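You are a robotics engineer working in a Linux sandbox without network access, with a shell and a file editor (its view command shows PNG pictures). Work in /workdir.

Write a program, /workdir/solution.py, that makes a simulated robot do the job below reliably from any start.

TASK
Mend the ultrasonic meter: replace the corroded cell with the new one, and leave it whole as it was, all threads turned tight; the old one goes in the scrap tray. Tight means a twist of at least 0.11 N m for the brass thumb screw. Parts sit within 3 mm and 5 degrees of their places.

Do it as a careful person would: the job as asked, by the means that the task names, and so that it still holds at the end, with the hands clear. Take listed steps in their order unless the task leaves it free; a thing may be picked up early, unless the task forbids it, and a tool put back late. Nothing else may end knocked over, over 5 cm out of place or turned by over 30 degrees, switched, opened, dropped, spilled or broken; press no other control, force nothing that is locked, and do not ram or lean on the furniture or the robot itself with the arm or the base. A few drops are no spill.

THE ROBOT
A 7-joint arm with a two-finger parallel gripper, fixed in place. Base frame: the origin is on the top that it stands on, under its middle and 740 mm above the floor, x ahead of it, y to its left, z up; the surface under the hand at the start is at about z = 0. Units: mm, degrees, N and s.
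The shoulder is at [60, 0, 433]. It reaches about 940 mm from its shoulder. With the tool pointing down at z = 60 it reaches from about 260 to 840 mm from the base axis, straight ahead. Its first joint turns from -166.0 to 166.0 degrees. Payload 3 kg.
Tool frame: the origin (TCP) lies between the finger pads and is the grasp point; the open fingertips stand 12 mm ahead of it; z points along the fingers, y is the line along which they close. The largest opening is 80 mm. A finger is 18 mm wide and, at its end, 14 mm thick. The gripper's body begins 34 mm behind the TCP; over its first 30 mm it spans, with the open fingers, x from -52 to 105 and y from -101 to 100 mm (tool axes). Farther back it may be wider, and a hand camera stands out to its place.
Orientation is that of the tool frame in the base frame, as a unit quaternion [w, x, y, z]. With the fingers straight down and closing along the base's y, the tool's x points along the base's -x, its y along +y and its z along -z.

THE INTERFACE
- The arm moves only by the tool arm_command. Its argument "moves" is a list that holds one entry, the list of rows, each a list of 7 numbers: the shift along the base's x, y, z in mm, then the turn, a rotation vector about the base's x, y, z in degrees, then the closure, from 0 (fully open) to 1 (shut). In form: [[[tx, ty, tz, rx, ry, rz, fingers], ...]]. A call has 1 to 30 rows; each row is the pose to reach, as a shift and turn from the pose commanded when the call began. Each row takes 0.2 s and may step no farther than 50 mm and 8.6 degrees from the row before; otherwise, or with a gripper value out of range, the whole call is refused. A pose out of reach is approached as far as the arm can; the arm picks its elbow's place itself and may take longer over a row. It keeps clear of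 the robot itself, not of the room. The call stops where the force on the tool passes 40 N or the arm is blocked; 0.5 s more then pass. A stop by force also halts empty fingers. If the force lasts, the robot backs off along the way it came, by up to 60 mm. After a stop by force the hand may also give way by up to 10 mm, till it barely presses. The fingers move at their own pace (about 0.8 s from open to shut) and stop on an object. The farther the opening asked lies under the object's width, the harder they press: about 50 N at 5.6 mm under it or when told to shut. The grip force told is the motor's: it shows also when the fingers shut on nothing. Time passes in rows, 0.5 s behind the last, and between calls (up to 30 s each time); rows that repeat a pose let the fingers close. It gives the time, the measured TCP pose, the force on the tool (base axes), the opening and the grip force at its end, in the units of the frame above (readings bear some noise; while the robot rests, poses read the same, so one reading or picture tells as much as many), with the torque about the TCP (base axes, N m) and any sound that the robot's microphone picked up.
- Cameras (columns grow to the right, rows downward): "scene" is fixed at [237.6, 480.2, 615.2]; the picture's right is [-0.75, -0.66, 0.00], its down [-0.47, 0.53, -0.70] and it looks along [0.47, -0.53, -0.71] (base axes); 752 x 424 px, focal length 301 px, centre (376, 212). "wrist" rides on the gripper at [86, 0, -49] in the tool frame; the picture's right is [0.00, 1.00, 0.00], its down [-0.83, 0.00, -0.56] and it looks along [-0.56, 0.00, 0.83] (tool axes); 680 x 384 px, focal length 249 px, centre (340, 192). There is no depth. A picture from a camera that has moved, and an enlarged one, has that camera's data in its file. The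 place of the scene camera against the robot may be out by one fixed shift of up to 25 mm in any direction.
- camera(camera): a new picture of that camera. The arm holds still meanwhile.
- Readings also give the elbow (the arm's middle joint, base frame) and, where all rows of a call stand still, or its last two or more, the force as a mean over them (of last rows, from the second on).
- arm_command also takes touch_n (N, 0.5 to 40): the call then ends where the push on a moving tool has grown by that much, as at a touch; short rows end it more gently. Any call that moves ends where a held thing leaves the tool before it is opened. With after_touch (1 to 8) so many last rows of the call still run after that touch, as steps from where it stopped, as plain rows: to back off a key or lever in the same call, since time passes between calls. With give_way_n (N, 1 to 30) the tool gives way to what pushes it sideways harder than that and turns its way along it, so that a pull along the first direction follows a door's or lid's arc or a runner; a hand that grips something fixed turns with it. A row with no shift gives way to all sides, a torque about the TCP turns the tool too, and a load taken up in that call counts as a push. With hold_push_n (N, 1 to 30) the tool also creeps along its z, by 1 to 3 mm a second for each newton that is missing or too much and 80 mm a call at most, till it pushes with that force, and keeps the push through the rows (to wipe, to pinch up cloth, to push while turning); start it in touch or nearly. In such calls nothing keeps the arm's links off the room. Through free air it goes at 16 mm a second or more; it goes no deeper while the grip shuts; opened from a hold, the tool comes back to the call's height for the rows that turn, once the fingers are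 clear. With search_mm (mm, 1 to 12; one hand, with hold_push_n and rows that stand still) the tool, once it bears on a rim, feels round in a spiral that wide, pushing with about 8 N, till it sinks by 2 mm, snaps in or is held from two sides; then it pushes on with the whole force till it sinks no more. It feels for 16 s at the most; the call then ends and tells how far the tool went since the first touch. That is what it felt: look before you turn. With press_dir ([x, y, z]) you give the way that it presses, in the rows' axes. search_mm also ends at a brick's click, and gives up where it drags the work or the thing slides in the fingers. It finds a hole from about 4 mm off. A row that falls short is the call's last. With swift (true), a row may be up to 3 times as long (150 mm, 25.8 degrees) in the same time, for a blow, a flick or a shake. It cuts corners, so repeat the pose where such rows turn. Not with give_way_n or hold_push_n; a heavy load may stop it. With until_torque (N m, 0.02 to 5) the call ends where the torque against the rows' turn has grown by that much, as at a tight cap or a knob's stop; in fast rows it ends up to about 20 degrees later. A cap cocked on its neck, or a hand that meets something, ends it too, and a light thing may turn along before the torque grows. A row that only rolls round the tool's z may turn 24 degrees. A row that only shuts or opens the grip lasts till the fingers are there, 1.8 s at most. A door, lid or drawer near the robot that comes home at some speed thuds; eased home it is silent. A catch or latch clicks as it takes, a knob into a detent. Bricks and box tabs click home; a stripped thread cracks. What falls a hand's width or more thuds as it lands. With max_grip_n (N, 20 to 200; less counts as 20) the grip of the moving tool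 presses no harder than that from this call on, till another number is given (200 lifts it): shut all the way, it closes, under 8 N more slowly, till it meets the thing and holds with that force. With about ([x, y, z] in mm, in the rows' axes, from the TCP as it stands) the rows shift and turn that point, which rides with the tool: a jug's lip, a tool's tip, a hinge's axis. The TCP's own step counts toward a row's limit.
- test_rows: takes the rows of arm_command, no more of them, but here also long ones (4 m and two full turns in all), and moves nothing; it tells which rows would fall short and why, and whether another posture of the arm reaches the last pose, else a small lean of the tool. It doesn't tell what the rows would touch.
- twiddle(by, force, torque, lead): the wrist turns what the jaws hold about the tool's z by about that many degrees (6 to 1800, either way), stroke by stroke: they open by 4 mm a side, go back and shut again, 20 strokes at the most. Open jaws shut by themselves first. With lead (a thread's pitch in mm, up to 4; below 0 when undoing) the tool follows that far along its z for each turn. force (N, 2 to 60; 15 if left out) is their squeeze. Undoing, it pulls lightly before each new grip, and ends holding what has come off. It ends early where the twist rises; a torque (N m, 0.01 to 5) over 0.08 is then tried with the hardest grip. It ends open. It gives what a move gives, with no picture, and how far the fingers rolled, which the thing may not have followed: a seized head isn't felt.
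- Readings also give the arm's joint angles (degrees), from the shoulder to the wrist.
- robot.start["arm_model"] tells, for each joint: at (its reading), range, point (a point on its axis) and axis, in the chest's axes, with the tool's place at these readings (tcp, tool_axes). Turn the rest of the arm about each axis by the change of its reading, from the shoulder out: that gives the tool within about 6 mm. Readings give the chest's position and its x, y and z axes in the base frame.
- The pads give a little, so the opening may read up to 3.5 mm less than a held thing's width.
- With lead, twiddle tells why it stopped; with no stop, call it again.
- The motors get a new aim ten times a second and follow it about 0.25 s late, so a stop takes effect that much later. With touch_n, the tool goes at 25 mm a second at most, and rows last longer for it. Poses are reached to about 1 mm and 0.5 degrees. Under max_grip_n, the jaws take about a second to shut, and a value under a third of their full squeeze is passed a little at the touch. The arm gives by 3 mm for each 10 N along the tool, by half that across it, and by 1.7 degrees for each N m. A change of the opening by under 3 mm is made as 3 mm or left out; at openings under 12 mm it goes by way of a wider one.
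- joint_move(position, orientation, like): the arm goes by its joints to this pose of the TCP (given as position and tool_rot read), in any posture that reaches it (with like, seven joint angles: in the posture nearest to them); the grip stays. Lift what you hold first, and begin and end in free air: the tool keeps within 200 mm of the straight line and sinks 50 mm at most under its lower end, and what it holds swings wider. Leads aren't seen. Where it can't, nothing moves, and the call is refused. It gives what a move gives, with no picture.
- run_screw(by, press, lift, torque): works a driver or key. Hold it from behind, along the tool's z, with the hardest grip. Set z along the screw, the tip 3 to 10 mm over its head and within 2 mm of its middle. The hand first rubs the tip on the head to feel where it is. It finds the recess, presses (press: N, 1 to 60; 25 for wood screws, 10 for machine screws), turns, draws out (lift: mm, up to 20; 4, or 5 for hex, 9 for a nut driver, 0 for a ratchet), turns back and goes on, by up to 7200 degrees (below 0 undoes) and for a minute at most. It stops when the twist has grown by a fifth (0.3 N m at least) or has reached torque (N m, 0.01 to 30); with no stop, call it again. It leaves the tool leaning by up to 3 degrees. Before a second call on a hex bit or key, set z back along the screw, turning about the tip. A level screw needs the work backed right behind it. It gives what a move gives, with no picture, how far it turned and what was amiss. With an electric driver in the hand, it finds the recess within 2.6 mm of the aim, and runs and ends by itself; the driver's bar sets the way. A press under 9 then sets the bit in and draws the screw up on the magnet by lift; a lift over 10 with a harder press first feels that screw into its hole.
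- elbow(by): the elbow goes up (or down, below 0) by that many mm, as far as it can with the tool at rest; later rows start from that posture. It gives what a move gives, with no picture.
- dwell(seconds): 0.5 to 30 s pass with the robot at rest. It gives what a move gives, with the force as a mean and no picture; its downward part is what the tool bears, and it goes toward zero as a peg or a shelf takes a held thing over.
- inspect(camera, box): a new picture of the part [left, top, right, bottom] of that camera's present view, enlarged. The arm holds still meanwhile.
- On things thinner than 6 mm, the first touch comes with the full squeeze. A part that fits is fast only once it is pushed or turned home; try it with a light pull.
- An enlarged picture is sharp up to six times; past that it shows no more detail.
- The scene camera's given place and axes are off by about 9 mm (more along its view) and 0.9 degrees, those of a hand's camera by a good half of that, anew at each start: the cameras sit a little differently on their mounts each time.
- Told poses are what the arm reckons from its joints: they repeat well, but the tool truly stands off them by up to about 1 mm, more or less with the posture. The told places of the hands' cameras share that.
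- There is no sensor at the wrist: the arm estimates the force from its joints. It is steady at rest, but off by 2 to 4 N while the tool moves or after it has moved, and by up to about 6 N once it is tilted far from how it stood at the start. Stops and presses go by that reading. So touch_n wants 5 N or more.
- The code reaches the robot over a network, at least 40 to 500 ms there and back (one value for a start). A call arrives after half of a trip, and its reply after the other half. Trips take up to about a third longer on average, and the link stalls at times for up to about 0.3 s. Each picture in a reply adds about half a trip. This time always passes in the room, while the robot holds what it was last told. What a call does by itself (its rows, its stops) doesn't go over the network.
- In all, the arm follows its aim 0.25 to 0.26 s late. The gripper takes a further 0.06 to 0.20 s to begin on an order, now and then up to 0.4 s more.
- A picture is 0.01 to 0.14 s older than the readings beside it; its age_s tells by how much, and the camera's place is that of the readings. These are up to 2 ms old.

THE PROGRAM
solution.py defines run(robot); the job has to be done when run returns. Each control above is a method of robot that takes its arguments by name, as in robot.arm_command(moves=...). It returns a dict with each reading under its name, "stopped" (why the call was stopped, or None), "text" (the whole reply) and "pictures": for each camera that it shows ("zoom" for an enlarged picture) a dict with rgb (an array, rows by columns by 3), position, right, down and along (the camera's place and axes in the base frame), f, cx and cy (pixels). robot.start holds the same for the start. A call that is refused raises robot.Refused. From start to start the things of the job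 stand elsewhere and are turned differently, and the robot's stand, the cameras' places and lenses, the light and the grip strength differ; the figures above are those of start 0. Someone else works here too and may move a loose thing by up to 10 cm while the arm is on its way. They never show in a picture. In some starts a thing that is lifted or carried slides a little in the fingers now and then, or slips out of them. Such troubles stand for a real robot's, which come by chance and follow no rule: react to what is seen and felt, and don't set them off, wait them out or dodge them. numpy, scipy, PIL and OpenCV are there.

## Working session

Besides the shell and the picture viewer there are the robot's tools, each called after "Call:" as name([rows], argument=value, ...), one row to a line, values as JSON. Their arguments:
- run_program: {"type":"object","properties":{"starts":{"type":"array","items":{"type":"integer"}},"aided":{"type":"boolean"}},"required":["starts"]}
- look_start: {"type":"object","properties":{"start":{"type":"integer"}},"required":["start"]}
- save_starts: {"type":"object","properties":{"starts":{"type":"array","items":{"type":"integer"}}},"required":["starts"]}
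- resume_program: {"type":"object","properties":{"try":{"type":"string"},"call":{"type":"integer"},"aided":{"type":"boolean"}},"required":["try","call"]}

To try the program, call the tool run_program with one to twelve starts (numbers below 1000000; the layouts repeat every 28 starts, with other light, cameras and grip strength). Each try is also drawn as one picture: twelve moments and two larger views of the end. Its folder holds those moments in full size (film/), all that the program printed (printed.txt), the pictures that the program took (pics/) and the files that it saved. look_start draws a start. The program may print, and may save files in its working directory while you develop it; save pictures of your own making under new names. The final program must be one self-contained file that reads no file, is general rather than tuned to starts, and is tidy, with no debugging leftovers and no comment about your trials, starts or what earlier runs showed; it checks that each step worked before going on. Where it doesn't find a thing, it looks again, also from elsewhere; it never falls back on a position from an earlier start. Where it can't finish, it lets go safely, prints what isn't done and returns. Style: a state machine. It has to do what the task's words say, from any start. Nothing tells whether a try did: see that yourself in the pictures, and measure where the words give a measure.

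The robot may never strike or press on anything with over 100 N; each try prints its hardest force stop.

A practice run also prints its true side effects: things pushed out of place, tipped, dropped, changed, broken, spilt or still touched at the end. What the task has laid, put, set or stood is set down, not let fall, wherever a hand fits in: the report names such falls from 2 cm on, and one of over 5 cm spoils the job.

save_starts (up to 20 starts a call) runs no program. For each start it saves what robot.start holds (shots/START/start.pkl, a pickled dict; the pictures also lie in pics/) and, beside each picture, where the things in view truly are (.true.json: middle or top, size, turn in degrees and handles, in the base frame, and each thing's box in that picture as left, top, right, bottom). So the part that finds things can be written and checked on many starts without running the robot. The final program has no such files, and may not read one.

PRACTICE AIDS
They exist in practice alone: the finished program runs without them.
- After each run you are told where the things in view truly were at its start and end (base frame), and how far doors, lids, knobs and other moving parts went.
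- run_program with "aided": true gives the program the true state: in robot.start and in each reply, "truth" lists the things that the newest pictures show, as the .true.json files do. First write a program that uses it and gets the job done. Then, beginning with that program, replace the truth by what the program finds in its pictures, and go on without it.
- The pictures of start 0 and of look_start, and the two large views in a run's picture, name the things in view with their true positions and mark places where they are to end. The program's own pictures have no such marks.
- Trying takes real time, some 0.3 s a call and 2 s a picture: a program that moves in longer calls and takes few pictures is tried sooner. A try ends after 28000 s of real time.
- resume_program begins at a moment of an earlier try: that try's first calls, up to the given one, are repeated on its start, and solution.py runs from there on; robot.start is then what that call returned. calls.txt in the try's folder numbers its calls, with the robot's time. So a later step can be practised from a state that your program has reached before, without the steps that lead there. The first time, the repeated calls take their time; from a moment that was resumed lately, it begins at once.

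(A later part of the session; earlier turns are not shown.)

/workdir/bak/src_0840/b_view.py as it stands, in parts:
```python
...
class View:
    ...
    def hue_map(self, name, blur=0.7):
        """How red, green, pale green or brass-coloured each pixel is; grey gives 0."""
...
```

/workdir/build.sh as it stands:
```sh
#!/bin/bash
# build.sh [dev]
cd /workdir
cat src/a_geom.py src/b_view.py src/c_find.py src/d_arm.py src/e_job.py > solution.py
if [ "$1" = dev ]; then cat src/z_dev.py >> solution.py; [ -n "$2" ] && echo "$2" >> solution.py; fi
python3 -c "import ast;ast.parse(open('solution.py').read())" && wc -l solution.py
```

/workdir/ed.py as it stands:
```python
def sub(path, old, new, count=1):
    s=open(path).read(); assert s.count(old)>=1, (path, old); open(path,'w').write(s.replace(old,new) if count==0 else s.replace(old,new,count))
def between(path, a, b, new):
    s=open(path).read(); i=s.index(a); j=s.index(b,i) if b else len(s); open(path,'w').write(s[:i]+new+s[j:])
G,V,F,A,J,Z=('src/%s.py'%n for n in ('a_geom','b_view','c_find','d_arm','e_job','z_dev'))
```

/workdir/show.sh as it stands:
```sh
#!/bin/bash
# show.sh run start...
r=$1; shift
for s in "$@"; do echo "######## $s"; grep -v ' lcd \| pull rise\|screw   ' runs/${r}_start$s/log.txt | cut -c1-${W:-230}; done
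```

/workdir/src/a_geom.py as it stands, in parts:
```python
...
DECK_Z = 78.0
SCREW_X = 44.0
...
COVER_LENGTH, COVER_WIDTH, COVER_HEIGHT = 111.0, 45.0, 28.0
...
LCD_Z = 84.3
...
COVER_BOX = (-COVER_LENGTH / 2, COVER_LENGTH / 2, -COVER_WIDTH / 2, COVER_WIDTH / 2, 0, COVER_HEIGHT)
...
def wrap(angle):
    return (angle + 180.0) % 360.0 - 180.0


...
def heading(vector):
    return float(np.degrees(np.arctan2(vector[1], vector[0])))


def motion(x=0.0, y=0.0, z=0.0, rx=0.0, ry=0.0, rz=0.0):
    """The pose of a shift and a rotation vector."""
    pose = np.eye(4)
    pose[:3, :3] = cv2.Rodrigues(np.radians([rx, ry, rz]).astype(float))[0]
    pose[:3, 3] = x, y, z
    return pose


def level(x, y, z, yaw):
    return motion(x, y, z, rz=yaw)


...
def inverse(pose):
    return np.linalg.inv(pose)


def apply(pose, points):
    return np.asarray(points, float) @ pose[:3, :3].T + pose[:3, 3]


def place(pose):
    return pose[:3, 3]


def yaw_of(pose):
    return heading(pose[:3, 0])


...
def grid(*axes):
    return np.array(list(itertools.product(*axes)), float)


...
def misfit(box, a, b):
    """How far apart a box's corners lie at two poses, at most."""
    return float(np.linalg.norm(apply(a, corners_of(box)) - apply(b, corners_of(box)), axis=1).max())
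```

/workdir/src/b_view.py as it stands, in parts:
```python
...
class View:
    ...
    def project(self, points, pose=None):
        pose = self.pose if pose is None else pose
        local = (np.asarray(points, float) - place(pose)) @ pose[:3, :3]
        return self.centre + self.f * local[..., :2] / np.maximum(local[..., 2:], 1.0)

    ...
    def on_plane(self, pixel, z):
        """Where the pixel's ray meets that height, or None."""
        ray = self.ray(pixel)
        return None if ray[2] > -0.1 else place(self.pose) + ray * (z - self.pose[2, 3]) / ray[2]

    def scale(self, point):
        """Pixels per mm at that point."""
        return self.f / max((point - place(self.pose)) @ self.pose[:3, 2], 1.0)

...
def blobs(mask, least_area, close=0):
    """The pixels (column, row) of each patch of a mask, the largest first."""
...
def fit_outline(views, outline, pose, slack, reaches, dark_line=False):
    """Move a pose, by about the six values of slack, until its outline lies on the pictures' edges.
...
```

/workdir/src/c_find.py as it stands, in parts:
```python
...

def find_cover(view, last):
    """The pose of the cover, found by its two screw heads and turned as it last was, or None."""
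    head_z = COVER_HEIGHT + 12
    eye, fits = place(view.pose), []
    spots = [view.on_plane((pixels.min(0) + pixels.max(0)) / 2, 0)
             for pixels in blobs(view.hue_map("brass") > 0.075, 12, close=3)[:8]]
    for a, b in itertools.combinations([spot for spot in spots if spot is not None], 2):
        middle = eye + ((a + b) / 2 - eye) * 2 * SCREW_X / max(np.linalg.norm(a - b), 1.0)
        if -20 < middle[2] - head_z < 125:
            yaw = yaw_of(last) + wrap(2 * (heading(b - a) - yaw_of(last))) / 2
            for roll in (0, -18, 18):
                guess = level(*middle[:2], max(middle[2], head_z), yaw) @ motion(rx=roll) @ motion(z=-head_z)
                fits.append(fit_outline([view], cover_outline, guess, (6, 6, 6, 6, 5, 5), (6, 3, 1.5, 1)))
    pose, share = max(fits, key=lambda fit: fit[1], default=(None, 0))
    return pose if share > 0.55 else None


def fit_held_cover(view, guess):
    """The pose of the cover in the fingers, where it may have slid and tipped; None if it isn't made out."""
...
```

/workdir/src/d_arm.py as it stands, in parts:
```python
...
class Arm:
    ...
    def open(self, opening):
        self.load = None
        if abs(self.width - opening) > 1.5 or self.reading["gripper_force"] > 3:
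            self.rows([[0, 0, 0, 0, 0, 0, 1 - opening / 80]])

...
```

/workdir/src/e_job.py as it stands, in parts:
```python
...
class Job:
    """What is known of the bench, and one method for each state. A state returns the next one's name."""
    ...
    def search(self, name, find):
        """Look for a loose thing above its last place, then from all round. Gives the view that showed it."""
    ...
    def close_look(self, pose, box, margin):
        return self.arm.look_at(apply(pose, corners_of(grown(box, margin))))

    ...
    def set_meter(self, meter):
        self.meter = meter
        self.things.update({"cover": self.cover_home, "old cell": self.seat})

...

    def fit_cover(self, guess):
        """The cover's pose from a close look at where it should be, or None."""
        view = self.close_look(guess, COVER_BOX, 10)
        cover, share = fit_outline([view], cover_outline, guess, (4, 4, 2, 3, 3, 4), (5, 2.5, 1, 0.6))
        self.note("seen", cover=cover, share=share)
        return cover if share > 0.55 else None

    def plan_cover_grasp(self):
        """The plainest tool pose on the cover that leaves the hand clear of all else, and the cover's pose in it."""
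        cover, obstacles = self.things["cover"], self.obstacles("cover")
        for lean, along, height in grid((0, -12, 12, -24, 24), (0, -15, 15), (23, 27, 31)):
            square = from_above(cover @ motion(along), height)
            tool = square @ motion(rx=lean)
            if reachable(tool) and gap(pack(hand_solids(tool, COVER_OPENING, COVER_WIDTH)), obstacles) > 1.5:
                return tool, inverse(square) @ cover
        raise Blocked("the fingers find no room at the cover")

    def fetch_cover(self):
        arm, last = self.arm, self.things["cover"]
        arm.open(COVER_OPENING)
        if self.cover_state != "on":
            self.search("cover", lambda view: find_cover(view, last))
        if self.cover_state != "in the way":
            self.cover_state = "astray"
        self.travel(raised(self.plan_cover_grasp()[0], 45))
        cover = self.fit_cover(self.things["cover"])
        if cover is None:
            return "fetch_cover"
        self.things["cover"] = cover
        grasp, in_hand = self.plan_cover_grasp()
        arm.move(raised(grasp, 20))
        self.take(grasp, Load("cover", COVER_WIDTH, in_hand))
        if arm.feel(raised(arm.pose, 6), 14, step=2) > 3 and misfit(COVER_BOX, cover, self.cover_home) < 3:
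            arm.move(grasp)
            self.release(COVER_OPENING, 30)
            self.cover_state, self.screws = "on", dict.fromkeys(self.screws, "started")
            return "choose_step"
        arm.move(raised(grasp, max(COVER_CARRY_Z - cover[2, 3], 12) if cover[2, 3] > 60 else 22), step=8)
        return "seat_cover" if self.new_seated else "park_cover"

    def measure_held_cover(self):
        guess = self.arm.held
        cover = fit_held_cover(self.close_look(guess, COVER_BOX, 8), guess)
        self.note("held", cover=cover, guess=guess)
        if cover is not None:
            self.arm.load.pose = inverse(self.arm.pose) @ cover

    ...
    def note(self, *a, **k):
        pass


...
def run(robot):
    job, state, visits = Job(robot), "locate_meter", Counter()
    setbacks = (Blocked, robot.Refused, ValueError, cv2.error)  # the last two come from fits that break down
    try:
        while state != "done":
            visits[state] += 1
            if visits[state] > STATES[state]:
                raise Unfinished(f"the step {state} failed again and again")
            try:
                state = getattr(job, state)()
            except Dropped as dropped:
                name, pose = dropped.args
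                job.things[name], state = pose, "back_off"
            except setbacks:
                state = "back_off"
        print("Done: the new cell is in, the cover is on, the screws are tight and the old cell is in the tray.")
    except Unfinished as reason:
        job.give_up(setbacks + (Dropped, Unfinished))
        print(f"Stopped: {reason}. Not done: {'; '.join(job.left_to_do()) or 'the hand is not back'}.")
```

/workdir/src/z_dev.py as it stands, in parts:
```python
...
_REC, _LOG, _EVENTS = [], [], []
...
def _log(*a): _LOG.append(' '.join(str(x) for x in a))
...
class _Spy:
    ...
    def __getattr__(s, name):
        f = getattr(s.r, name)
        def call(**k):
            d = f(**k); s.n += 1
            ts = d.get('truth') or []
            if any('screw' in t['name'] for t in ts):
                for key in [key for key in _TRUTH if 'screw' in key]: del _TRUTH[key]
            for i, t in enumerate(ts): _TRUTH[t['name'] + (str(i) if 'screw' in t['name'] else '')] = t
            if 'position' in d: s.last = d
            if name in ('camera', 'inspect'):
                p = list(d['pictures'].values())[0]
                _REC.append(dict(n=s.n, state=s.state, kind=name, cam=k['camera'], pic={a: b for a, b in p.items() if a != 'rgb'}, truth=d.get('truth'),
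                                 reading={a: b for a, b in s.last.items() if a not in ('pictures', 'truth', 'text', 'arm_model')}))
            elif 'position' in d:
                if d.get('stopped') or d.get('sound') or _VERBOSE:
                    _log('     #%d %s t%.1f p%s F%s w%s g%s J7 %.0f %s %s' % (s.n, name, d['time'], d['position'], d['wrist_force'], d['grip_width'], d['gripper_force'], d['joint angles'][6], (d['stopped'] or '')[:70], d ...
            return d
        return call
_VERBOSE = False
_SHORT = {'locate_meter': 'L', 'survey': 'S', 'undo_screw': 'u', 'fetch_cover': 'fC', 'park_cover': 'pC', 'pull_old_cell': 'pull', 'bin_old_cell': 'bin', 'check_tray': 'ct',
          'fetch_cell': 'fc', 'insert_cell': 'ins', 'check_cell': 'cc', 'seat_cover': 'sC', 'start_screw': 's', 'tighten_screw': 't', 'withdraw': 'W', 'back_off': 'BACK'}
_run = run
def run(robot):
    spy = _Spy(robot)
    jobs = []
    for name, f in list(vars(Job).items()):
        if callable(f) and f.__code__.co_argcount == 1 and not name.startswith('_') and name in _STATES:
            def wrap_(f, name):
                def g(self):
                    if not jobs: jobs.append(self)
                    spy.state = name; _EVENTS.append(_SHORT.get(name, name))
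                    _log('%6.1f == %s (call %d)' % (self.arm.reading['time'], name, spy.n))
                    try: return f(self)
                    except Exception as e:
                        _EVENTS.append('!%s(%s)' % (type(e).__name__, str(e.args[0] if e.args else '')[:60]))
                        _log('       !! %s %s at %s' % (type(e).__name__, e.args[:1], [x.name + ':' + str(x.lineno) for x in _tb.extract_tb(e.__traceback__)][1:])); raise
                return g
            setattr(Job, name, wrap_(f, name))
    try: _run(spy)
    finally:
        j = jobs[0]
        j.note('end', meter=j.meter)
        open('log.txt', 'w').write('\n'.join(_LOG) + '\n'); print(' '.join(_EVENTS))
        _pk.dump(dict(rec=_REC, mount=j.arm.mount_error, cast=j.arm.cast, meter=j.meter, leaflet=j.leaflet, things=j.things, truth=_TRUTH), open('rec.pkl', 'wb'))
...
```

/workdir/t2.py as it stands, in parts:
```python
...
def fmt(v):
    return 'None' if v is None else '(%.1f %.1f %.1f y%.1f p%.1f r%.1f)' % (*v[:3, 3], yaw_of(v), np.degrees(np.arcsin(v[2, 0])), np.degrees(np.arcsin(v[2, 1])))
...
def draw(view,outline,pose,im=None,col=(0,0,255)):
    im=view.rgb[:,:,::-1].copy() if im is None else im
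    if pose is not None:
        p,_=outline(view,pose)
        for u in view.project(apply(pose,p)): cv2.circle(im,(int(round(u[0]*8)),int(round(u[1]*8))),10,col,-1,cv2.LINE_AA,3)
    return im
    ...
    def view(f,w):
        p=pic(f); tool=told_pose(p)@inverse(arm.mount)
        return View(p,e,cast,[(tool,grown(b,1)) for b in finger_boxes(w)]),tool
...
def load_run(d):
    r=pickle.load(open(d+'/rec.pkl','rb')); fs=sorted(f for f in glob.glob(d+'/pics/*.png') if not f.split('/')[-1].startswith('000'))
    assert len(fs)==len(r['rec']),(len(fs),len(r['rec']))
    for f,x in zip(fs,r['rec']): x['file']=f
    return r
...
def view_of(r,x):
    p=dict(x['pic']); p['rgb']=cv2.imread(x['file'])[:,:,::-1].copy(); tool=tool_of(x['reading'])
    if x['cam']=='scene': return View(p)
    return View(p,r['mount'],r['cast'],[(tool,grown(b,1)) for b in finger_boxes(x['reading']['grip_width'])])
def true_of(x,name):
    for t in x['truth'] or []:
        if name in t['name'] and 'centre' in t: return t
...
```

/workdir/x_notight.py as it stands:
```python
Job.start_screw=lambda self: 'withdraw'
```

View /workdir/pics/t.png

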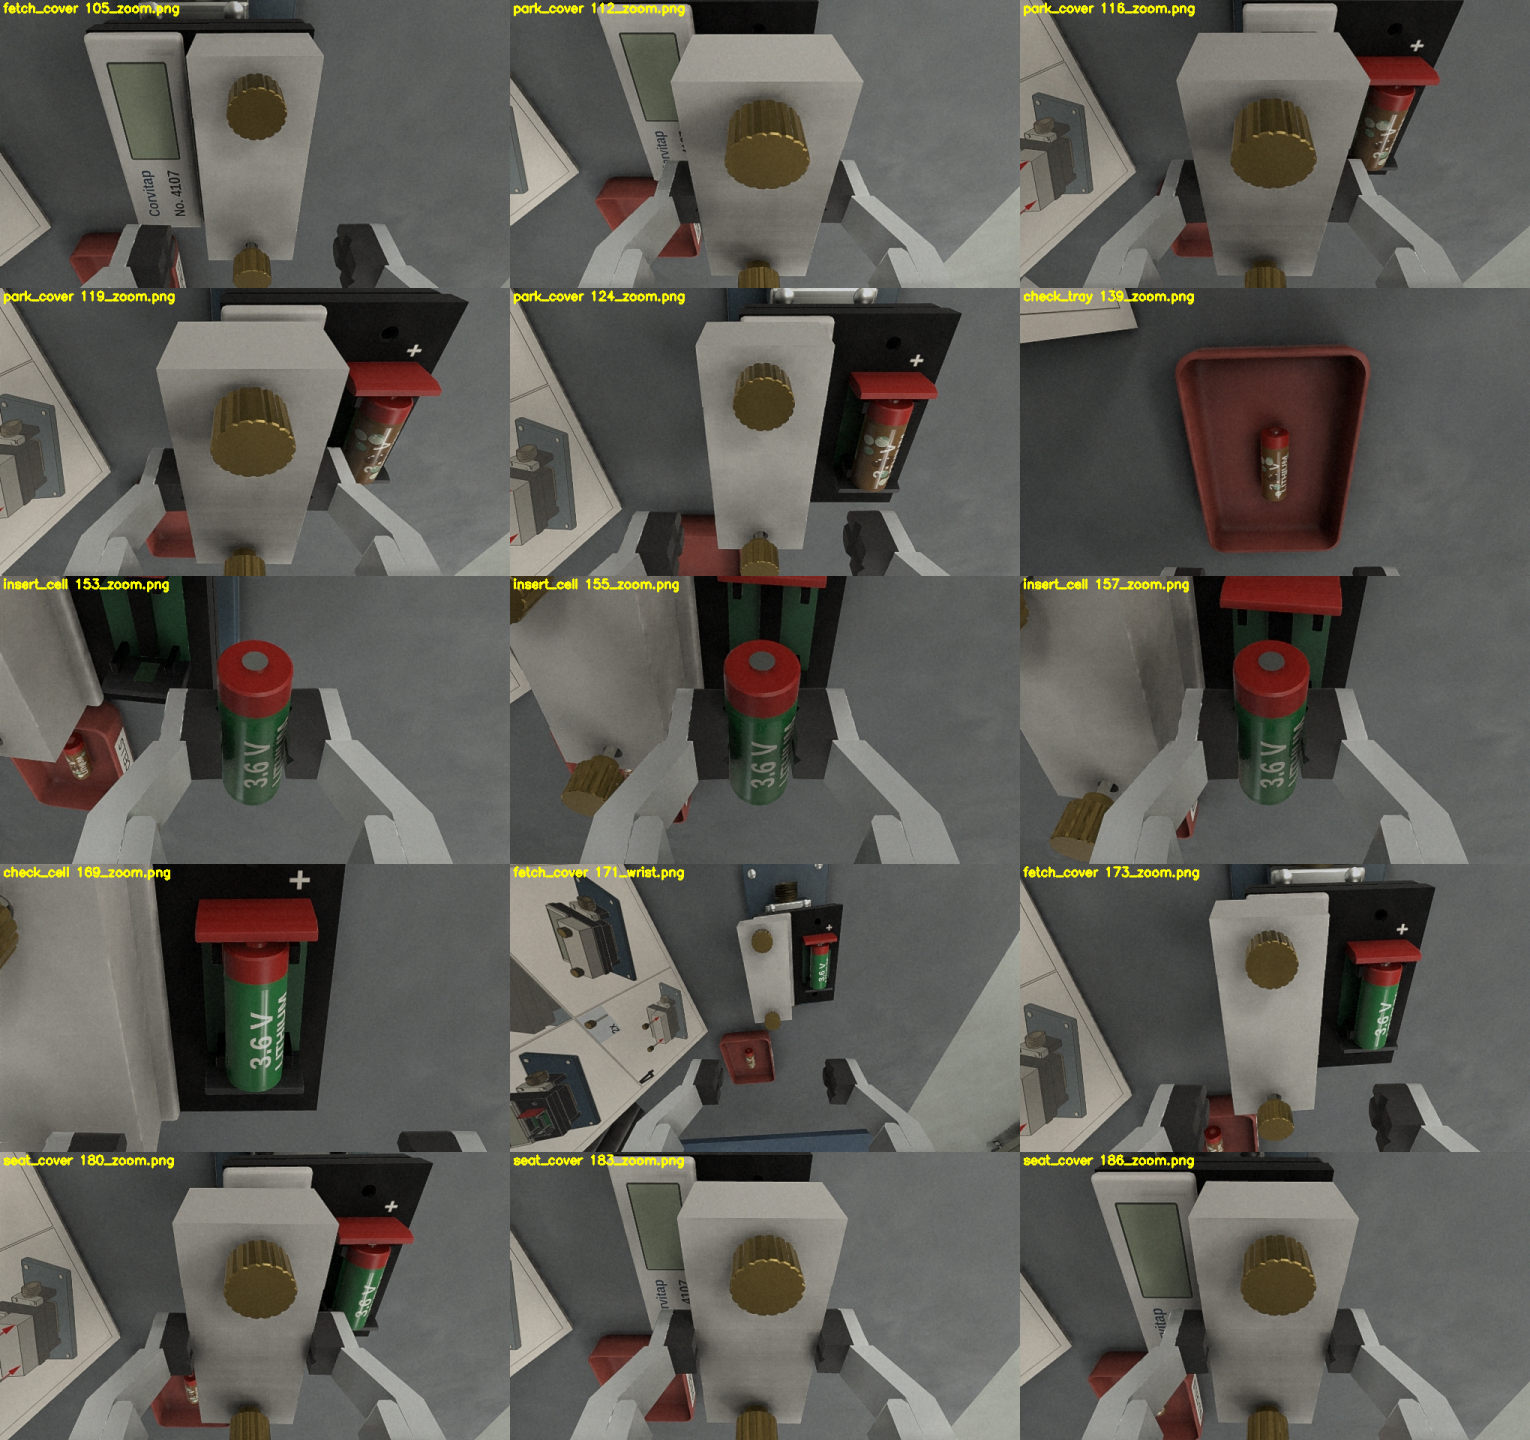

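```bash
cd /workdir && python3 - <<'E'
from ed import *
between(F,'def find_cover(',None,'''def fit_cover(view, guess, slack):
    """The pose of the cover near a guess, from which it may have slid and tipped; None if it isn't made out."""
    best = (None, 0.55)
    for x, z, pitch in sorted(grid((0, -7, 7), (0, -6, 6), (0, -9, 9)), key=lambda start: np.abs(start).sum()):
        fit = fit_outline([view], cover_outline, guess @ motion(x, 0, z, ry=pitch), slack, (5, 2.5, 1, 0.6))
        best = max(best, fit, key=lambda fit: fit[1])
        if best[1] > 0.8:
            break
    return best[0]


def find_cover(view, last):
    """The pose of the cover, found by its two screw heads and turned about as it last was, or None."""
    head_z = COVER_HEIGHT + 12
    eye, fits = place(view.pose), []
    spots = [view.on_plane((pixels.min(0) + pixels.max(0)) / 2, 0)
             for pixels in blobs(view.hue_map("brass") > 0.075, 12, close=3)[:8]]
    for a, b in itertools.combinations([spot for spot in spots if spot is not None], 2):
        middle = eye + ((a + b) / 2 - eye) * 2 * SCREW_X / max(np.linalg.norm(a - b), 1.0)
        if -20 < middle[2] - head_z < 125:
            yaw = yaw_of(last) + wrap(2 * (heading(b - a) - yaw_of(last))) / 2
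            guesses = [level(*middle, yaw) @ motion(rx=roll) @ motion(z=-head_z) for roll in (0, -18, 18)]
            guesses += [level(*(eye + (middle - eye) * (z + head_z - eye[2]) / (middle - eye)[2])[:2], z, yaw)
                        for z in (0, DECK_Z, LCD_Z) if abs(middle[2] - head_z - z) < 20]
            fits += [fit_outline([view], cover_outline, guess, (6, 6, 6, 6, 5, 5), (6, 3, 1.5, 1)) for guess in guesses]
    pose, share = max(fits, key=lambda fit: fit[1], default=(None, 0))
    return pose if share > 0.55 else None
''')
between(J,'    def fit_cover(self, guess):','    def plan_cover_grasp','''    def measure_cover(self):
        """Look closely at the lying cover; gives whether it was made out."""
        guess = self.things["cover"]
        cover = fit_cover(self.close_look(guess, COVER_BOX, 10), guess, (5, 4, 4, 4, 5, 4))
        self.note("seen", cover=cover)
        if cover is not None:
            self.things["cover"] = cover
        return cover is not None

''')
sub(J,'''        cover = self.fit_cover(self.things["cover"])
        if cover is None:
            return "fetch_cover"
        self.things["cover"] = cover
        grasp, in_hand = self.plan_cover_grasp()
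''','''        if not self.measure_cover():
            return "fetch_cover"
        cover, (grasp, in_hand) = self.things["cover"], self.plan_cover_grasp()
''')
sub(J,'''        cover = self.fit_cover(self.things["cover"])
        if cover is None:
            return np.inf
        self.things["cover"] = cover
        return misfit(COVER_BOX, cover, goal)
''','''        return misfit(COVER_BOX, self.things["cover"], goal) if self.measure_cover() else np.inf
''')
sub(J,"cover = fit_held_cover(self.close_look(guess, COVER_BOX, 8), guess)","cover = fit_cover(self.close_look(guess, COVER_BOX, 8), guess, (8, 0.7, 5, 0.5, 8, 0.7))")
E
cat > t10.py <<'E'
from t2 import *
import os
# cover finders vs truth
for d in [d for d in sorted(glob.glob('runs/*')) if os.path.exists(d+'/rec.pkl') and d.split('/')[1][:3] in sys.argv[1].split(',')]:
    r=load_run(d); c=None
    for x in r['rec']:
        t=true_of(x,'cover')
        if x['state']!='fetch_cover' or t is None: continue
        v=view_of(r,x); t0=time.time()
        if x['kind']=='camera': c=find_cover(v,r['meter'])
        elif c is not None: c=fit_cover(v,c,(5,4,4,4,5,4))
        else: continue
        print(x['file'],fmt(None if c is None else c@motion(z=14)),t['centre'],t['yaw'],t.get('tilt'),'%.1fs'%(time.time()-t0))
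E
python3 t10.py 031,023
```

```text
runs/023_start17/pics/162_wrist.png (502.5 391.0 14.7 y45.5 p0.2 r-0.5) [503.0, 391.0, 14.0] 45.0 0 0.8s
runs/023_start17/pics/164_zoom.png (502.7 391.0 14.0 y45.5 p0.2 r-0.2) [503.0, 391.0, 14.0] 45.0 0 0.1s
runs/023_start18/pics/184_wrist.png (69.2 439.5 14.1 y-89.7 p-0.0 r-0.3) [69.0, 440.0, 14.0] -90.0 0 1.1s
runs/023_start18/pics/186_zoom.png (68.9 439.5 13.6 y-90.0 p-0.1 r0.3) [69.0, 440.0, 14.0] -90.0 0 0.0s
runs/023_start20/pics/178_wrist.png (538.9 382.7 14.1 y180.0 p-0.3 r-0.1) [540.0, 382.0, 14.0] 180.0 0 0.7s
runs/023_start20/pics/180_zoom.png (539.1 382.8 13.6 y179.9 p-0.1 r-0.1) [540.0, 382.0, 14.0] 180.0 0 0.0s
runs/023_start27/pics/164_wrist.png (540.4 384.1 14.7 y-179.3 p-0.2 r-0.4) [540.0, 383.0, 14.0] -180.0 0 0.2s
runs/023_start27/pics/166_zoom.png (540.3 384.0 13.8 y-179.4 p-0.0 r-0.0) [540.0, 383.0, 14.0] -180.0 0 0.0s
runs/023_start7/pics/118_wrist.png (105.4 587.5 91.5 y-135.5 p0.2 r0.2) [106.0, 588.0, 92.0] -136.0 0 0.8s
runs/023_start7/pics/120_zoom.png (105.6 587.8 91.6 y-135.5 p0.1 r0.1) [106.0, 588.0, 92.0] -136.0 0 0.0s
runs/023_start7/pics/192_wrist.png (5.8 687.4 13.7 y-134.7 p0.1 r0.1) [6.0, 688.0, 14.0] -135.0 0 2.7s
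runs/023_start7/pics/194_zoom.png (5.7 687.9 13.4 y-134.7 p0.0 r0.0) [6.0, 688.0, 14.0] -135.0 0 0.0s
runs/031_start23/pics/168_wrist.png (489.4 285.9 98.2 y-179.9 p0.3 r-0.6) [490.0, 285.0, 98.0] -180.0 0 1.6s
runs/031_start23/pics/171_zoom.png (489.3 285.6 97.7 y180.0 p0.0 r0.2) [490.0, 285.0, 98.0] -180.0 0 0.0s
runs/031_start3/pics/171_wrist.png (487.1 138.0 110.1 y179.8 p2.9 r-4.6) [490.0, 135.0, 98.0] -180.0 0 0.8s
runs/031_start3/pics/173_zoom.png (490.5 135.5 97.8 y179.9 p-0.1 r0.2) [490.0, 135.0, 98.0] -180.0 0 0.8s
```

```bash
cd /workdir && python3 - <<'E'
from ed import *
sub(F,'''            guesses = [level(*middle, yaw) @ motion(rx=roll) @ motion(z=-head_z) for roll in (0, -18, 18)]
            guesses += [level(*(eye + (middle - eye) * (z + head_z - eye[2]) / (middle - eye)[2])[:2], z, yaw)
                        for z in (0, DECK_Z, LCD_Z) if abs(middle[2] - head_z - z) < 20]
            fits += [fit_outline([view], cover_outline, guess, (6, 6, 6, 6, 5, 5), (6, 3, 1.5, 1)) for guess in guesses]
''','''            for roll in (0, -18, 18):
                guess = level(*middle, yaw) @ motion(rx=roll) @ motion(z=-head_z)
                fits.append(fit_outline([view], cover_outline, guess, (6, 6, 6, 6, 5, 5), (6, 3, 1.5, 1)))
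            for z in (z for z in (0, DECK_Z, LCD_Z) if abs(middle[2] - head_z - z) < 20):  # lying flat is likeliest
                guess = level(*view.on_plane(view.project(middle), z + head_z)[:2], z, yaw)
                pose, share = fit_outline([view], cover_outline, guess, (6, 6, .2, .2, .2, 5), (6, 3, 1.5, 1))
                fits.append((pose, share + 0.05))
''')
sub(J,'''        print("Done: the new cell is in, the cover is on, the screws are tight and the old cell is in the tray.")
''','')
sub(Z,'''        def call(**k):
            d = f(**k); s.n += 1
''','''        def call(**k):
            load = _JOBS[0].arm.load if _JOBS else None
            if name == 'arm_command' and load and _FAULTS.get(load.name):
                rows = k['moves'][0]; left = _FAULTS[load.name]
                if left[0] < len(rows) - 1:
                    n = left.pop(0); _EVENTS.append('[drop %s]' % load.name); o = 1 - (load.width + 6) / 80
                    k = dict(moves=[[r if i < n else r[:6] + [o] for i, r in enumerate(rows[:n + 3])]], **({'touch_n': k['touch_n']} if 'touch_n' in k else {}))
                    d = f(**k); s.n += 1; _log('     DROP', load.name, d['position'])
                    k = dict(moves=[[[0, 0, 0, 0, 0, 0, o]] * 2]); d = f(**k); s.n += 1; d['stopped'] = 'dev drop'; d['gripper_force'] = 0; s.last = d
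                    return d
                left[0] -= len(rows) - 1
            d = f(**k); s.n += 1
''')
sub(Z,"_VERBOSE = False\n","_VERBOSE = False\n_JOBS, _FAULTS, _PRESET = [], {}, None\n")
sub(Z,'''    jobs = []
''','''    jobs = _JOBS
    if _PRESET:
        spy.start = dict(robot.start, pictures=spy.camera(camera='wrist')['pictures'])
        init = Job.__init__
        def preset(self, r):
            init(self, r); P = {k: np.array(v) for k, v in _PRESET.items()}
            self.set_meter(P['meter']); self.leaflet = P['leaflet']; self.arm.mount_error = P['mount']; self.arm.cast = P['cast']
            self.things.update({'scrap tray': P['tray'], 'new cell': P['cell']}); self.screws = {1: 'loose', -1: 'loose'}; self.surveyed = True
            self.arm.closure = 1 - self.arm.width / 80
        Job.__init__ = preset; Job.locate_meter = lambda self: 'choose_step'
''')
E
cat > preset.py <<'E'
# preset.py RUN START : prints the dev line that restores the job state after both screws are loose
import sys,pickle,re,numpy as np
d='runs/%s_start%s'%tuple(sys.argv[1:3]); r=pickle.load(open(d+'/rec.pkl','rb')); t=open(d+'/log.txt').read()
m=re.search(r'new=\(([-\d.]+) ([-\d.]+) ([-\d.]+) y([-\d.]+)',t); x,y,z,a=map(float,m.groups()); a=np.radians(a)
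cell=[[np.cos(a),-np.sin(a),0,x],[np.sin(a),np.cos(a),0,y],[0,0,1,z],[0,0,0,1]]
P=dict(meter=r['meter'],leaflet=r['leaflet'],mount=r['mount'],cast=r['cast'],tray=r['things']['scrap tray'],cell=cell)
print('_PRESET=',{k:np.array(v,float).tolist() for k,v in P.items()})
print('import random,os; _R=random.Random(os.urandom(8))')
E
python3 t10.py 031; ./build.sh dev "$(python3 preset.py 031 3; cat x_notight.py; echo "_FAULTS={'cover':[_R.randrange(6,24),_R.randrange(6,24),_R.randrange(6,24)]}; Job.pull_old_cell=lambda self: 'withdraw'")"
```

```text
runs/031_start23/pics/168_wrist.png (489.4 285.8 98.3 y-180.0 p0.1 r-0.0) [490.0, 285.0, 98.0] -180.0 0 1.6s
runs/031_start23/pics/171_zoom.png (489.3 285.6 97.7 y180.0 p0.0 r0.2) [490.0, 285.0, 98.0] -180.0 0 0.0s
runs/031_start3/pics/171_wrist.png (487.1 138.0 110.1 y179.8 p2.9 r-4.6) [490.0, 135.0, 98.0] -180.0 0 0.8s
runs/031_start3/pics/173_zoom.png (490.5 135.5 97.8 y179.9 p-0.1 r0.2) [490.0, 135.0, 98.0] -180.0 0 1.4s
1692 solution.py
```

Call:
resume_program(try="031_start3", call=77, aided=true)

```text
start 3: the program ran to its end; ended at 295 s after 70 calls; force stops 0; side effects: none; picture: runs/032_start3/film.png
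truly, at the start (base frame, mm): white battery cover middle [490.0, 192.0, 92.0], turned 180.0 degrees; new cell middle [326.0, 258.0, 9.0], turned 14.0 degrees; brass thumb screw middle [534.0, 192.0, 97.0], turned -180.0 degrees; brass thumb screw middle [446.0, 192.0, 97.0], turned -180.0 degrees; scrap tray top [720.0, 70.0, 4.0], turned 0.0 degrees; scrap tray middle [720.0, 70.0, 15.0], turned 180.0 degrees
truly, at the end (base frame, mm): white battery cover middle [490.0, 134.0, 98.0], turned -180.0 degrees; new cell middle [326.0, 258.0, 9.0], turned 14.0 degrees; brass thumb screw middle [534.0, 135.0, 108.0], turned 12.0 degrees; brass thumb screw middle [446.0, 134.0, 108.0], turned 15.0 degrees; corroded cell middle [490.0, 192.0, 91.0], turned 180.0 degrees; scrap tray top [720.0, 70.0, 4.0], turned 0.0 degrees; leaflet middle [439.0, -116.0, 133.0], turned -175.0 degrees; scrap tray middle [720.0, 70.0, 15.0], turned 180.0 degrees
L fC pC [drop cover] !Dropped(cover) BACK fC pC [drop cover] !Dropped(cover) BACK fC pC [drop cover] !Dropped(cover) BACK fC pC pull W
```

```bash
cd /workdir && W=210 ./show.sh 032 3
```

```text
######## 3
 198.1 == locate_meter (call 1)
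 198.1 == fetch_cover (call 1)
 201.7 seen cover=(490.4 192.5 77.6 y180.0 p0.0 r0.1)   TRUE ery cover [490.0, 192.0, 92.0] y-180.0 t0
 210.6 == park_cover (call 9)
 210.6 held cover=(489.8 192.8 107.4 y-180.0 p-0.0 r0.1) guess=(489.9 192.1 107.9 y-180.0 p-0.1 r0.5)   TRUE ery cover [490.0, 192.0, 122.0] y-180.0 t0
     DROP cover [489.9, 181.1, 131.2]
       !! Dropped ('cover',) at ['park_cover:1372', 'set_cover_down:1357', 'ease_cover:1344', 'feel:896', 'follow:882', 'rows:872']
 214.7 == back_off (call 13)
 217.6 == fetch_cover (call 15)
 223.1 seen cover=(490.0 191.9 77.7 y179.8 p0.0 r0.2)   TRUE ery cover [490.0, 191.0, 92.0] y180.0 t0
 232.2 == park_cover (call 25)
 232.2 held cover=(490.4 192.1 107.3 y179.7 p-0.4 r0.2) guess=(490.1 191.6 107.9 y179.7 p-0.0 r0.3)   TRUE ery cover [490.0, 192.0, 122.0] y180.0 t0
     DROP cover [490.1, 176.4, 131.2]
       !! Dropped ('cover',) at ['park_cover:1372', 'set_cover_down:1357', 'ease_cover:1344', 'feel:896', 'follow:882', 'rows:872']
 236.5 == back_off (call 29)
 239.4 == fetch_cover (call 31)
 244.9 seen cover=(490.7 193.3 77.7 y180.0 p0.1 r0.2)   TRUE ery cover [490.0, 193.0, 92.0] y180.0 t0
 254.0 == park_cover (call 41)
 254.0 held cover=(489.8 194.4 107.4 y179.9 p2.8 r0.1) guess=(490.8 194.0 107.8 y179.8 p0.3 r0.1)   TRUE ery cover [490.0, 194.0, 122.0] y180.0 t3
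     DROP cover [490.5, 139.0, 131.3]
       !! Dropped ('cover',) at ['park_cover:1372', 'set_cover_down:1357', 'ease_cover:1344', 'feel:896', 'follow:882', 'rows:872']
 260.3 == back_off (call 45)
 263.1 == fetch_cover (call 47)
 270.0 seen cover=(491.3 149.2 83.7 y-177.9 p-0.1 r0.2)   TRUE ery cover [491.0, 149.0, 98.0] y-178.0 t0
 278.6 == park_cover (call 57)
 278.6 held cover=(490.8 150.0 108.0 y-178.1 p-0.1 r0.0) guess=(490.9 149.3 108.3 y-177.8 p0.0 r0.1)   TRUE ery cover [491.0, 149.0, 123.0] y-178.0 t0
 282.0 held cover=(490.0 134.8 108.8 y-179.9 p-0.1 r-0.1) guess=(490.1 134.9 108.5 y-179.9 p-0.1 r-0.1)   TRUE ery cover [490.0, 134.0, 123.0] y-180.0 t0
 285.3 held cover=(490.1 135.7 93.5 y-179.9 p-0.1 r-0.1) guess=(490.1 135.8 93.7 y-179.9 p-0.1 r-0.1)   TRUE ery cover [490.0, 135.0, 108.0] y-180.0 t0
 291.5 seen cover=(490.6 134.9 83.8 y-180.0 p-0.1 r0.3)   TRUE ery cover [490.0, 134.0, 98.0] y-180.0 t0
 291.5 == pull_old_cell (call 69)
 291.5 == withdraw (call 69)
 294.7 end meter=(490.2 192.4 -0.0 y180.0 p0.0 r0.0)   TRUE ery cover [490.0, 134.0, 98.0] y-180.0 t0
```

Call:
resume_program(try="031_start3", call=77, aided=true)

```text
start 3: the program ran to its end; ended at 305 s after 76 calls; force stops 0; side effects: none; picture: runs/033_start3/film.png
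truly, at the start (base frame, mm): white battery cover middle [490.0, 192.0, 92.0], turned 180.0 degrees; new cell middle [326.0, 258.0, 9.0], turned 14.0 degrees; brass thumb screw middle [534.0, 192.0, 97.0], turned -180.0 degrees; brass thumb screw middle [446.0, 192.0, 97.0], turned -180.0 degrees; scrap tray top [720.0, 70.0, 4.0], turned 0.0 degrees; scrap tray middle [720.0, 70.0, 15.0], turned 180.0 degrees
truly, at the end (base frame, mm): white battery cover middle [490.0, 135.0, 98.0], turned 180.0 degrees; new cell middle [326.0, 258.0, 9.0], turned 14.0 degrees; brass thumb screw middle [534.0, 135.0, 108.0], turned 13.0 degrees; brass thumb screw middle [447.0, 135.0, 108.0], turned 13.0 degrees; corroded cell middle [490.0, 192.0, 91.0], turned 180.0 degrees; scrap tray top [720.0, 70.0, 4.0], turned 0.0 degrees; leaflet middle [439.0, -116.0, 133.0], turned -175.0 degrees; scrap tray middle [720.0, 70.0, 15.0], turned 180.0 degrees
L fC pC [drop cover] !Dropped(cover) BACK fC pC [drop cover] !Dropped(cover) BACK fC pC [drop cover] !Dropped(cover) BACK fC pC pull W
```

Call:
resume_program(try="031_start3", call=77, aided=true)

```text
start 3: the program ran to its end; ended at 338 s after 91 calls; force stops 0; side effects: none; picture: runs/034_start3/film.png
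truly, at the start (base frame, mm): white battery cover middle [490.0, 192.0, 92.0], turned 180.0 degrees; new cell middle [326.0, 258.0, 9.0], turned 14.0 degrees; brass thumb screw middle [534.0, 192.0, 97.0], turned -180.0 degrees; brass thumb screw middle [446.0, 192.0, 97.0], turned -180.0 degrees; scrap tray top [720.0, 70.0, 4.0], turned 0.0 degrees; scrap tray middle [720.0, 70.0, 15.0], turned 180.0 degrees
truly, at the end (base frame, mm): white battery cover middle [491.0, 162.0, 107.0], turned -180.0 degrees; new cell middle [326.0, 258.0, 9.0], turned 14.0 degrees; brass thumb screw middle [535.0, 157.0, 106.0], turned -1.0 degrees; brass thumb screw middle [447.0, 157.0, 106.0], turned -1.0 degrees; corroded cell middle [490.0, 192.0, 91.0], turned 180.0 degrees; scrap tray top [720.0, 70.0, 4.0], turned 0.0 degrees; leaflet middle [439.0, -116.0, 133.0], turned -175.0 degrees; scrap tray middle [720.0, 70.0, 15.0], turned 180.0 degrees
Stopped: the step fetch_cover failed again and again. Not done: the old cell is not in the scrap tray; the new cell is not in the meter; the cover is not on the meter; the thumb screws are not tight.
L fC pC [drop cover] !Dropped(cover) BACK fC [drop cover] !Dropped(cover) BACK fC pC [drop cover] !Dropped(cover) BACK fC !Blocked(the fingers find no room at the cover) BACK fC !Blocked(the fingers find no room at the cover) BACK fC !Blocked(the fingers find no room at the cover) BACK fC !Blocked(the fingers find no room at the cover) BACK fC !Blocked(the fingers find no room at the cover) BACK fC !Blocked(the fingers find no room at the cover) BACK fC !Blocked(the fingers find no room at the cover) BACK fC !Blocked(the fingers find no room at the cover) BACK fC !Blocked(the fingers find no room at the cover) BACK fC !Blocked(the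 fingers find no room at the cover) BACK fC !Blocked(the fingers find no room at the cover) BACK fC !Blocked(the fingers find no room at the cover) BACK fC !Blocked(the fingers find no room at the cover) BACK
```

```bash
cd /workdir && W=210 ./show.sh 033 3 | grep 'DROP\|seen'; W=210 ./show.sh 034 3 | head -32; python3 - <<'E'
from t3 import *
r=load_run('runs/034_start3'); x=[x for x in r['rec'] if x['state']=='fetch_cover'][-1]; v=view_of(r,x)
c=find_cover(v,r['meter']); print(fmt(inverse(r['meter'])@c), true_of(x,'cover'))
im=draw(v,cover_outline,c); cv2.imwrite('pics/t.png',cv2.resize(np.hstack([v.rgb[:250,200:480,::-1],im[:250,200:480]]),None,fx=2.5,fy=2.5))
E
```

```text
 201.9 seen cover=(490.4 192.6 77.6 y180.0 p0.0 r0.1)   TRUE ery cover [490.0, 192.0, 92.0] y-180.0 t0
     DROP cover [489.6, 135.0, 131.2]
 227.4 seen cover=(489.6 143.2 83.7 y-179.9 p-0.0 r0.2)   TRUE ery cover [489.0, 143.0, 98.0] y-180.0 t0
     DROP cover [490.9, 135.2, 124.6]
 254.1 seen cover=(489.9 135.9 83.9 y-179.7 p-0.0 r0.2)   TRUE ery cover [490.0, 135.0, 98.0] y-180.0 t0
     DROP cover [489.8, 135.0, 116.9]
 281.5 seen cover=(490.0 136.4 83.7 y179.3 p-0.0 r0.2)   TRUE ery cover [490.0, 136.0, 98.0] y179.0 t0
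 302.1 seen cover=(490.7 135.3 83.9 y179.8 p-0.0 r0.3)   TRUE ery cover [490.0, 135.0, 98.0] y180.0 t0
######## 3
 198.1 == locate_meter (call 1)
 198.1 == fetch_cover (call 1)
 201.9 seen cover=(490.4 192.6 77.6 y180.0 p0.0 r0.1)   TRUE ery cover [490.0, 192.0, 92.0] y-180.0 t0
 210.7 == park_cover (call 9)
 210.7 held cover=(489.7 193.1 108.0 y179.9 p-0.1 r-0.1) guess=(489.6 192.5 108.3 y179.9 p-0.1 r0.1)   TRUE ery cover [490.0, 192.0, 123.0] y180.0 t0
     DROP cover [490.0, 177.4, 130.8]
       !! Dropped ('cover',) at ['park_cover:1372', 'set_cover_down:1357', 'ease_cover:1344', 'feel:896', 'follow:882', 'rows:872']
 214.9 == back_off (call 13)
 217.8 == fetch_cover (call 15)
 223.5 seen cover=(490.7 192.2 77.6 y-179.9 p-0.0 r0.2)   TRUE ery cover [490.0, 192.0, 92.0] y-180.0 t0
     DROP cover [490.6, 192.5, 131.1]
       !! Dropped ('cover',) at ['fetch_cover:1328', 'move:890', 'follow:882', 'rows:872']
 234.2 == back_off (call 26)
 237.1 == fetch_cover (call 28)
 243.2 seen cover=(490.4 193.2 77.6 y179.9 p0.0 r0.2)   TRUE ery cover [490.0, 193.0, 92.0] y180.0 t0
 252.0 == park_cover (call 38)
 252.0 held cover=(490.4 193.6 108.1 y180.0 p-0.9 r-0.2) guess=(490.2 193.1 108.2 y180.0 p0.2 r0.2)   TRUE ery cover [490.0, 193.0, 122.0] y-180.0 t1
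     DROP cover [490.9, 173.4, 131.4]
       !! Dropped ('cover',) at ['park_cover:1372', 'set_cover_down:1357', 'ease_cover:1344', 'feel:896', 'follow:882', 'rows:872']
 256.4 == back_off (call 42)
 259.3 == fetch_cover (call 44)
       !! Blocked ('the fingers find no room at the cover',) at ['fetch_cover:1317', 'plan_cover_grasp:1308']
 262.3 == back_off (call 47)
 266.9 == fetch_cover (call 48)
       !! Blocked ('the fingers find no room at the cover',) at ['fetch_cover:1317', 'plan_cover_grasp:1308']
 268.2 == back_off (call 50)
 272.8 == fetch_cover (call 51)
       !! Blocked ('the fingers find no room at the cover',) at ['fetch_cover:1317', 'plan_cover_grasp:1308']
 279.6 == back_off (call 55)
 284.2 == fetch_cover (call 56)
       !! Blocked ('the fingers find no room at the cover',) at ['fetch_cover:1317', 'plan_cover_grasp:1308']
(-0.4 37.0 58.1 y-0.2 p-0.8 r-15.9) {'name': 'white battery cover', 'centre': [491.0, 162.0, 107.0], 'size': [111.0, 45.0, 28.0], 'yaw': -180.0, 'tilt': 90, 'foot_top_z': [84.0, 129.0]}
```

View /workdir/pics/t.png

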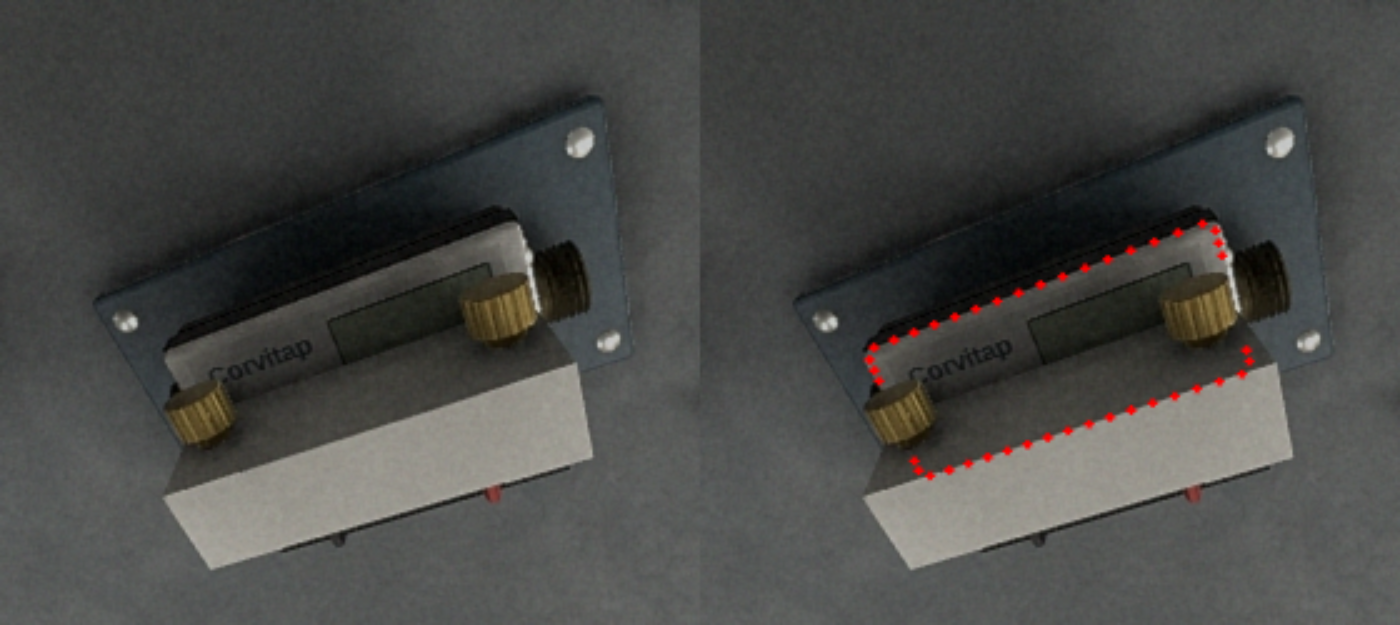

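```bash
cd /workdir && python3 - <<'E'
from ed import *
between(F,'def find_cover(',None,'''def find_cover(view, last):
    """The pose of the cover, found by its two screw heads and turned about as it last was, or None."""
    head_z = COVER_HEIGHT + 11
    eye, fits = place(view.pose), []
    spots = [view.on_plane((pixels.min(0) + pixels.max(0)) / 2, 0)
             for pixels in blobs(view.hue_map("brass") > 0.075, 12, close=3)[:8]]
    for a, b in itertools.combinations([spot for spot in spots if spot is not None], 2):
        middle = eye + ((a + b) / 2 - eye) * 2 * SCREW_X / max(np.linalg.norm(a - b), 1.0)
        if not -20 < middle[2] - head_z < 125:
            continue
        yaw, pixel = yaw_of(last) + wrap(2 * (heading(b - a) - yaw_of(last))) / 2, view.project(middle)
        flat = [(level(*view.on_plane(pixel, z + head_z)[:2], z, yaw), (6, 6, 0.2, 0.2, 0.2, 5), 0.05)
                for z in (0, DECK_Z, LCD_Z) if abs(middle[2] - head_z - z) < 20]
        tipped = [(level(*middle, yaw) @ motion(rx=roll) @ motion(z=-head_z), (6, 6, 6, 6, 5, 5), 0)
                  for roll in (0, -18, 18)]
        for guess, slack, favour in flat + tipped:
            pose, share = fit_outline([view], cover_outline, guess, slack, (6, 3, 1.5, 1))
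            heads = apply(pose, (0, 0, head_z))
            if np.linalg.norm(view.project(heads) - pixel) < 7 * view.scale(heads) and abs(heads - middle)[2] < 20:
                fits.append((pose, share + favour))
    pose, share = max(fits, key=lambda fit: fit[1], default=(None, 0))
    return pose if share > 0.55 else None
''')
E
python3 t10.py 031,032,033,034 | grep -v zoom | cut -c1-150
./build.sh dev
```

```text
runs/031_start23/pics/168_wrist.png (489.4 285.8 98.3 y-180.0 p0.1 r-0.0) [490.0, 285.0, 98.0] -180.0 0 0.9s
runs/031_start3/pics/171_wrist.png (487.1 138.1 110.2 y179.9 p2.8 r-4.7) [490.0, 135.0, 98.0] -180.0 0 0.5s
runs/032_start3/pics/123_wrist.png (490.0 191.8 92.1 y179.8 p0.1 r-0.0) [490.0, 191.0, 92.0] 180.0 0 0.5s
runs/032_start3/pics/141_wrist.png (487.6 192.5 94.6 y179.7 p-2.9 r1.8) [490.0, 193.0, 92.0] 180.0 0 0.5s
runs/032_start3/pics/159_wrist.png (491.1 148.9 98.4 y-177.9 p0.1 r-0.0) [491.0, 149.0, 98.0] -178.0 0 1.2s
runs/033_start3/pics/124_wrist.png (489.1 143.1 98.4 y-179.8 p0.2 r0.0) [489.0, 143.0, 98.0] -180.0 0 1.6s
runs/033_start3/pics/145_wrist.png (482.6 134.4 107.1 y-179.9 p2.9 r9.1) [490.0, 135.0, 98.0] -180.0 0 2.1s
runs/033_start3/pics/166_wrist.png (484.6 135.8 103.1 y179.4 p-1.9 r5.5) [490.0, 136.0, 98.0] 179.0 0 2.4s
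runs/034_start3/pics/124_wrist.png (487.6 191.4 93.9 y179.8 p-3.5 r1.1) [490.0, 192.0, 92.0] -180.0 0 0.5s
runs/034_start3/pics/138_wrist.png (487.6 192.9 94.1 y179.7 p-3.6 r1.0) [490.0, 193.0, 92.0] 180.0 0 1.0s
runs/034_start3/pics/156_wrist.png (489.4 152.2 78.5 y-180.0 p-5.6 r-26.7) [491.0, 162.0, 107.0] -180.0 90 1.7s
runs/034_start3/pics/159_wrist.png None [491.0, 162.0, 107.0] -180.0 90 1.8s
runs/034_start3/pics/162_wrist.png None [491.0, 162.0, 107.0] -180.0 90 1.7s
runs/034_start3/pics/165_wrist.png None [491.0, 162.0, 107.0] -180.0 90 1.5s
runs/034_start3/pics/168_wrist.png None [491.0, 162.0, 107.0] -180.0 90 1.7s
runs/034_start3/pics/171_wrist.png None [491.0, 162.0, 107.0] -180.0 90 1.3s
runs/034_start3/pics/174_wrist.png None [491.0, 162.0, 107.0] -180.0 90 1.4s
runs/034_start3/pics/176_wrist.png (489.8 146.3 79.4 y-179.7 p0.6 r-6.4) [491.0, 162.0, 107.0] -180.0 90 0.4s
runs/034_start3/pics/179_wrist.png (489.7 151.0 74.8 y179.5 p-1.2 r-17.6) [491.0, 162.0, 107.0] -180.0 90 0.4s
runs/034_start3/pics/182_wrist.png (489.0 148.6 74.9 y179.8 p-0.5 r-8.0) [491.0, 162.0, 107.0] -180.0 90 0.4s
runs/034_start3/pics/186_wrist.png (490.6 151.4 72.8 y179.9 p-0.4 r-16.3) [491.0, 162.0, 107.0] -180.0 90 0.5s
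runs/034_start3/pics/189_wrist.png (491.3 151.9 71.9 y-180.0 p-0.1 r-16.1) [491.0, 162.0, 107.0] -180.0 90 0.5s
runs/034_start3/pics/192_wrist.png (490.1 151.5 72.2 y179.7 p-0.8 r-16.1) [491.0, 162.0, 107.0] -180.0 90 0.5s
runs/034_start3/pics/195_wrist.png (490.5 151.5 71.9 y179.8 p-0.6 r-16.1) [491.0, 162.0, 107.0] -180.0 90 0.4s
runs/034_start3/pics/199_wrist.png (490.0 151.5 72.3 y179.6 p-0.9 r-16.1) [491.0, 162.0, 107.0] -180.0 90 0.4s
runs/034_start3/pics/202_wrist.png (490.4 151.6 71.5 y179.8 p-0.7 r-15.9) [491.0, 162.0, 107.0] -180.0 90 0.5s
1691 solution.py
```

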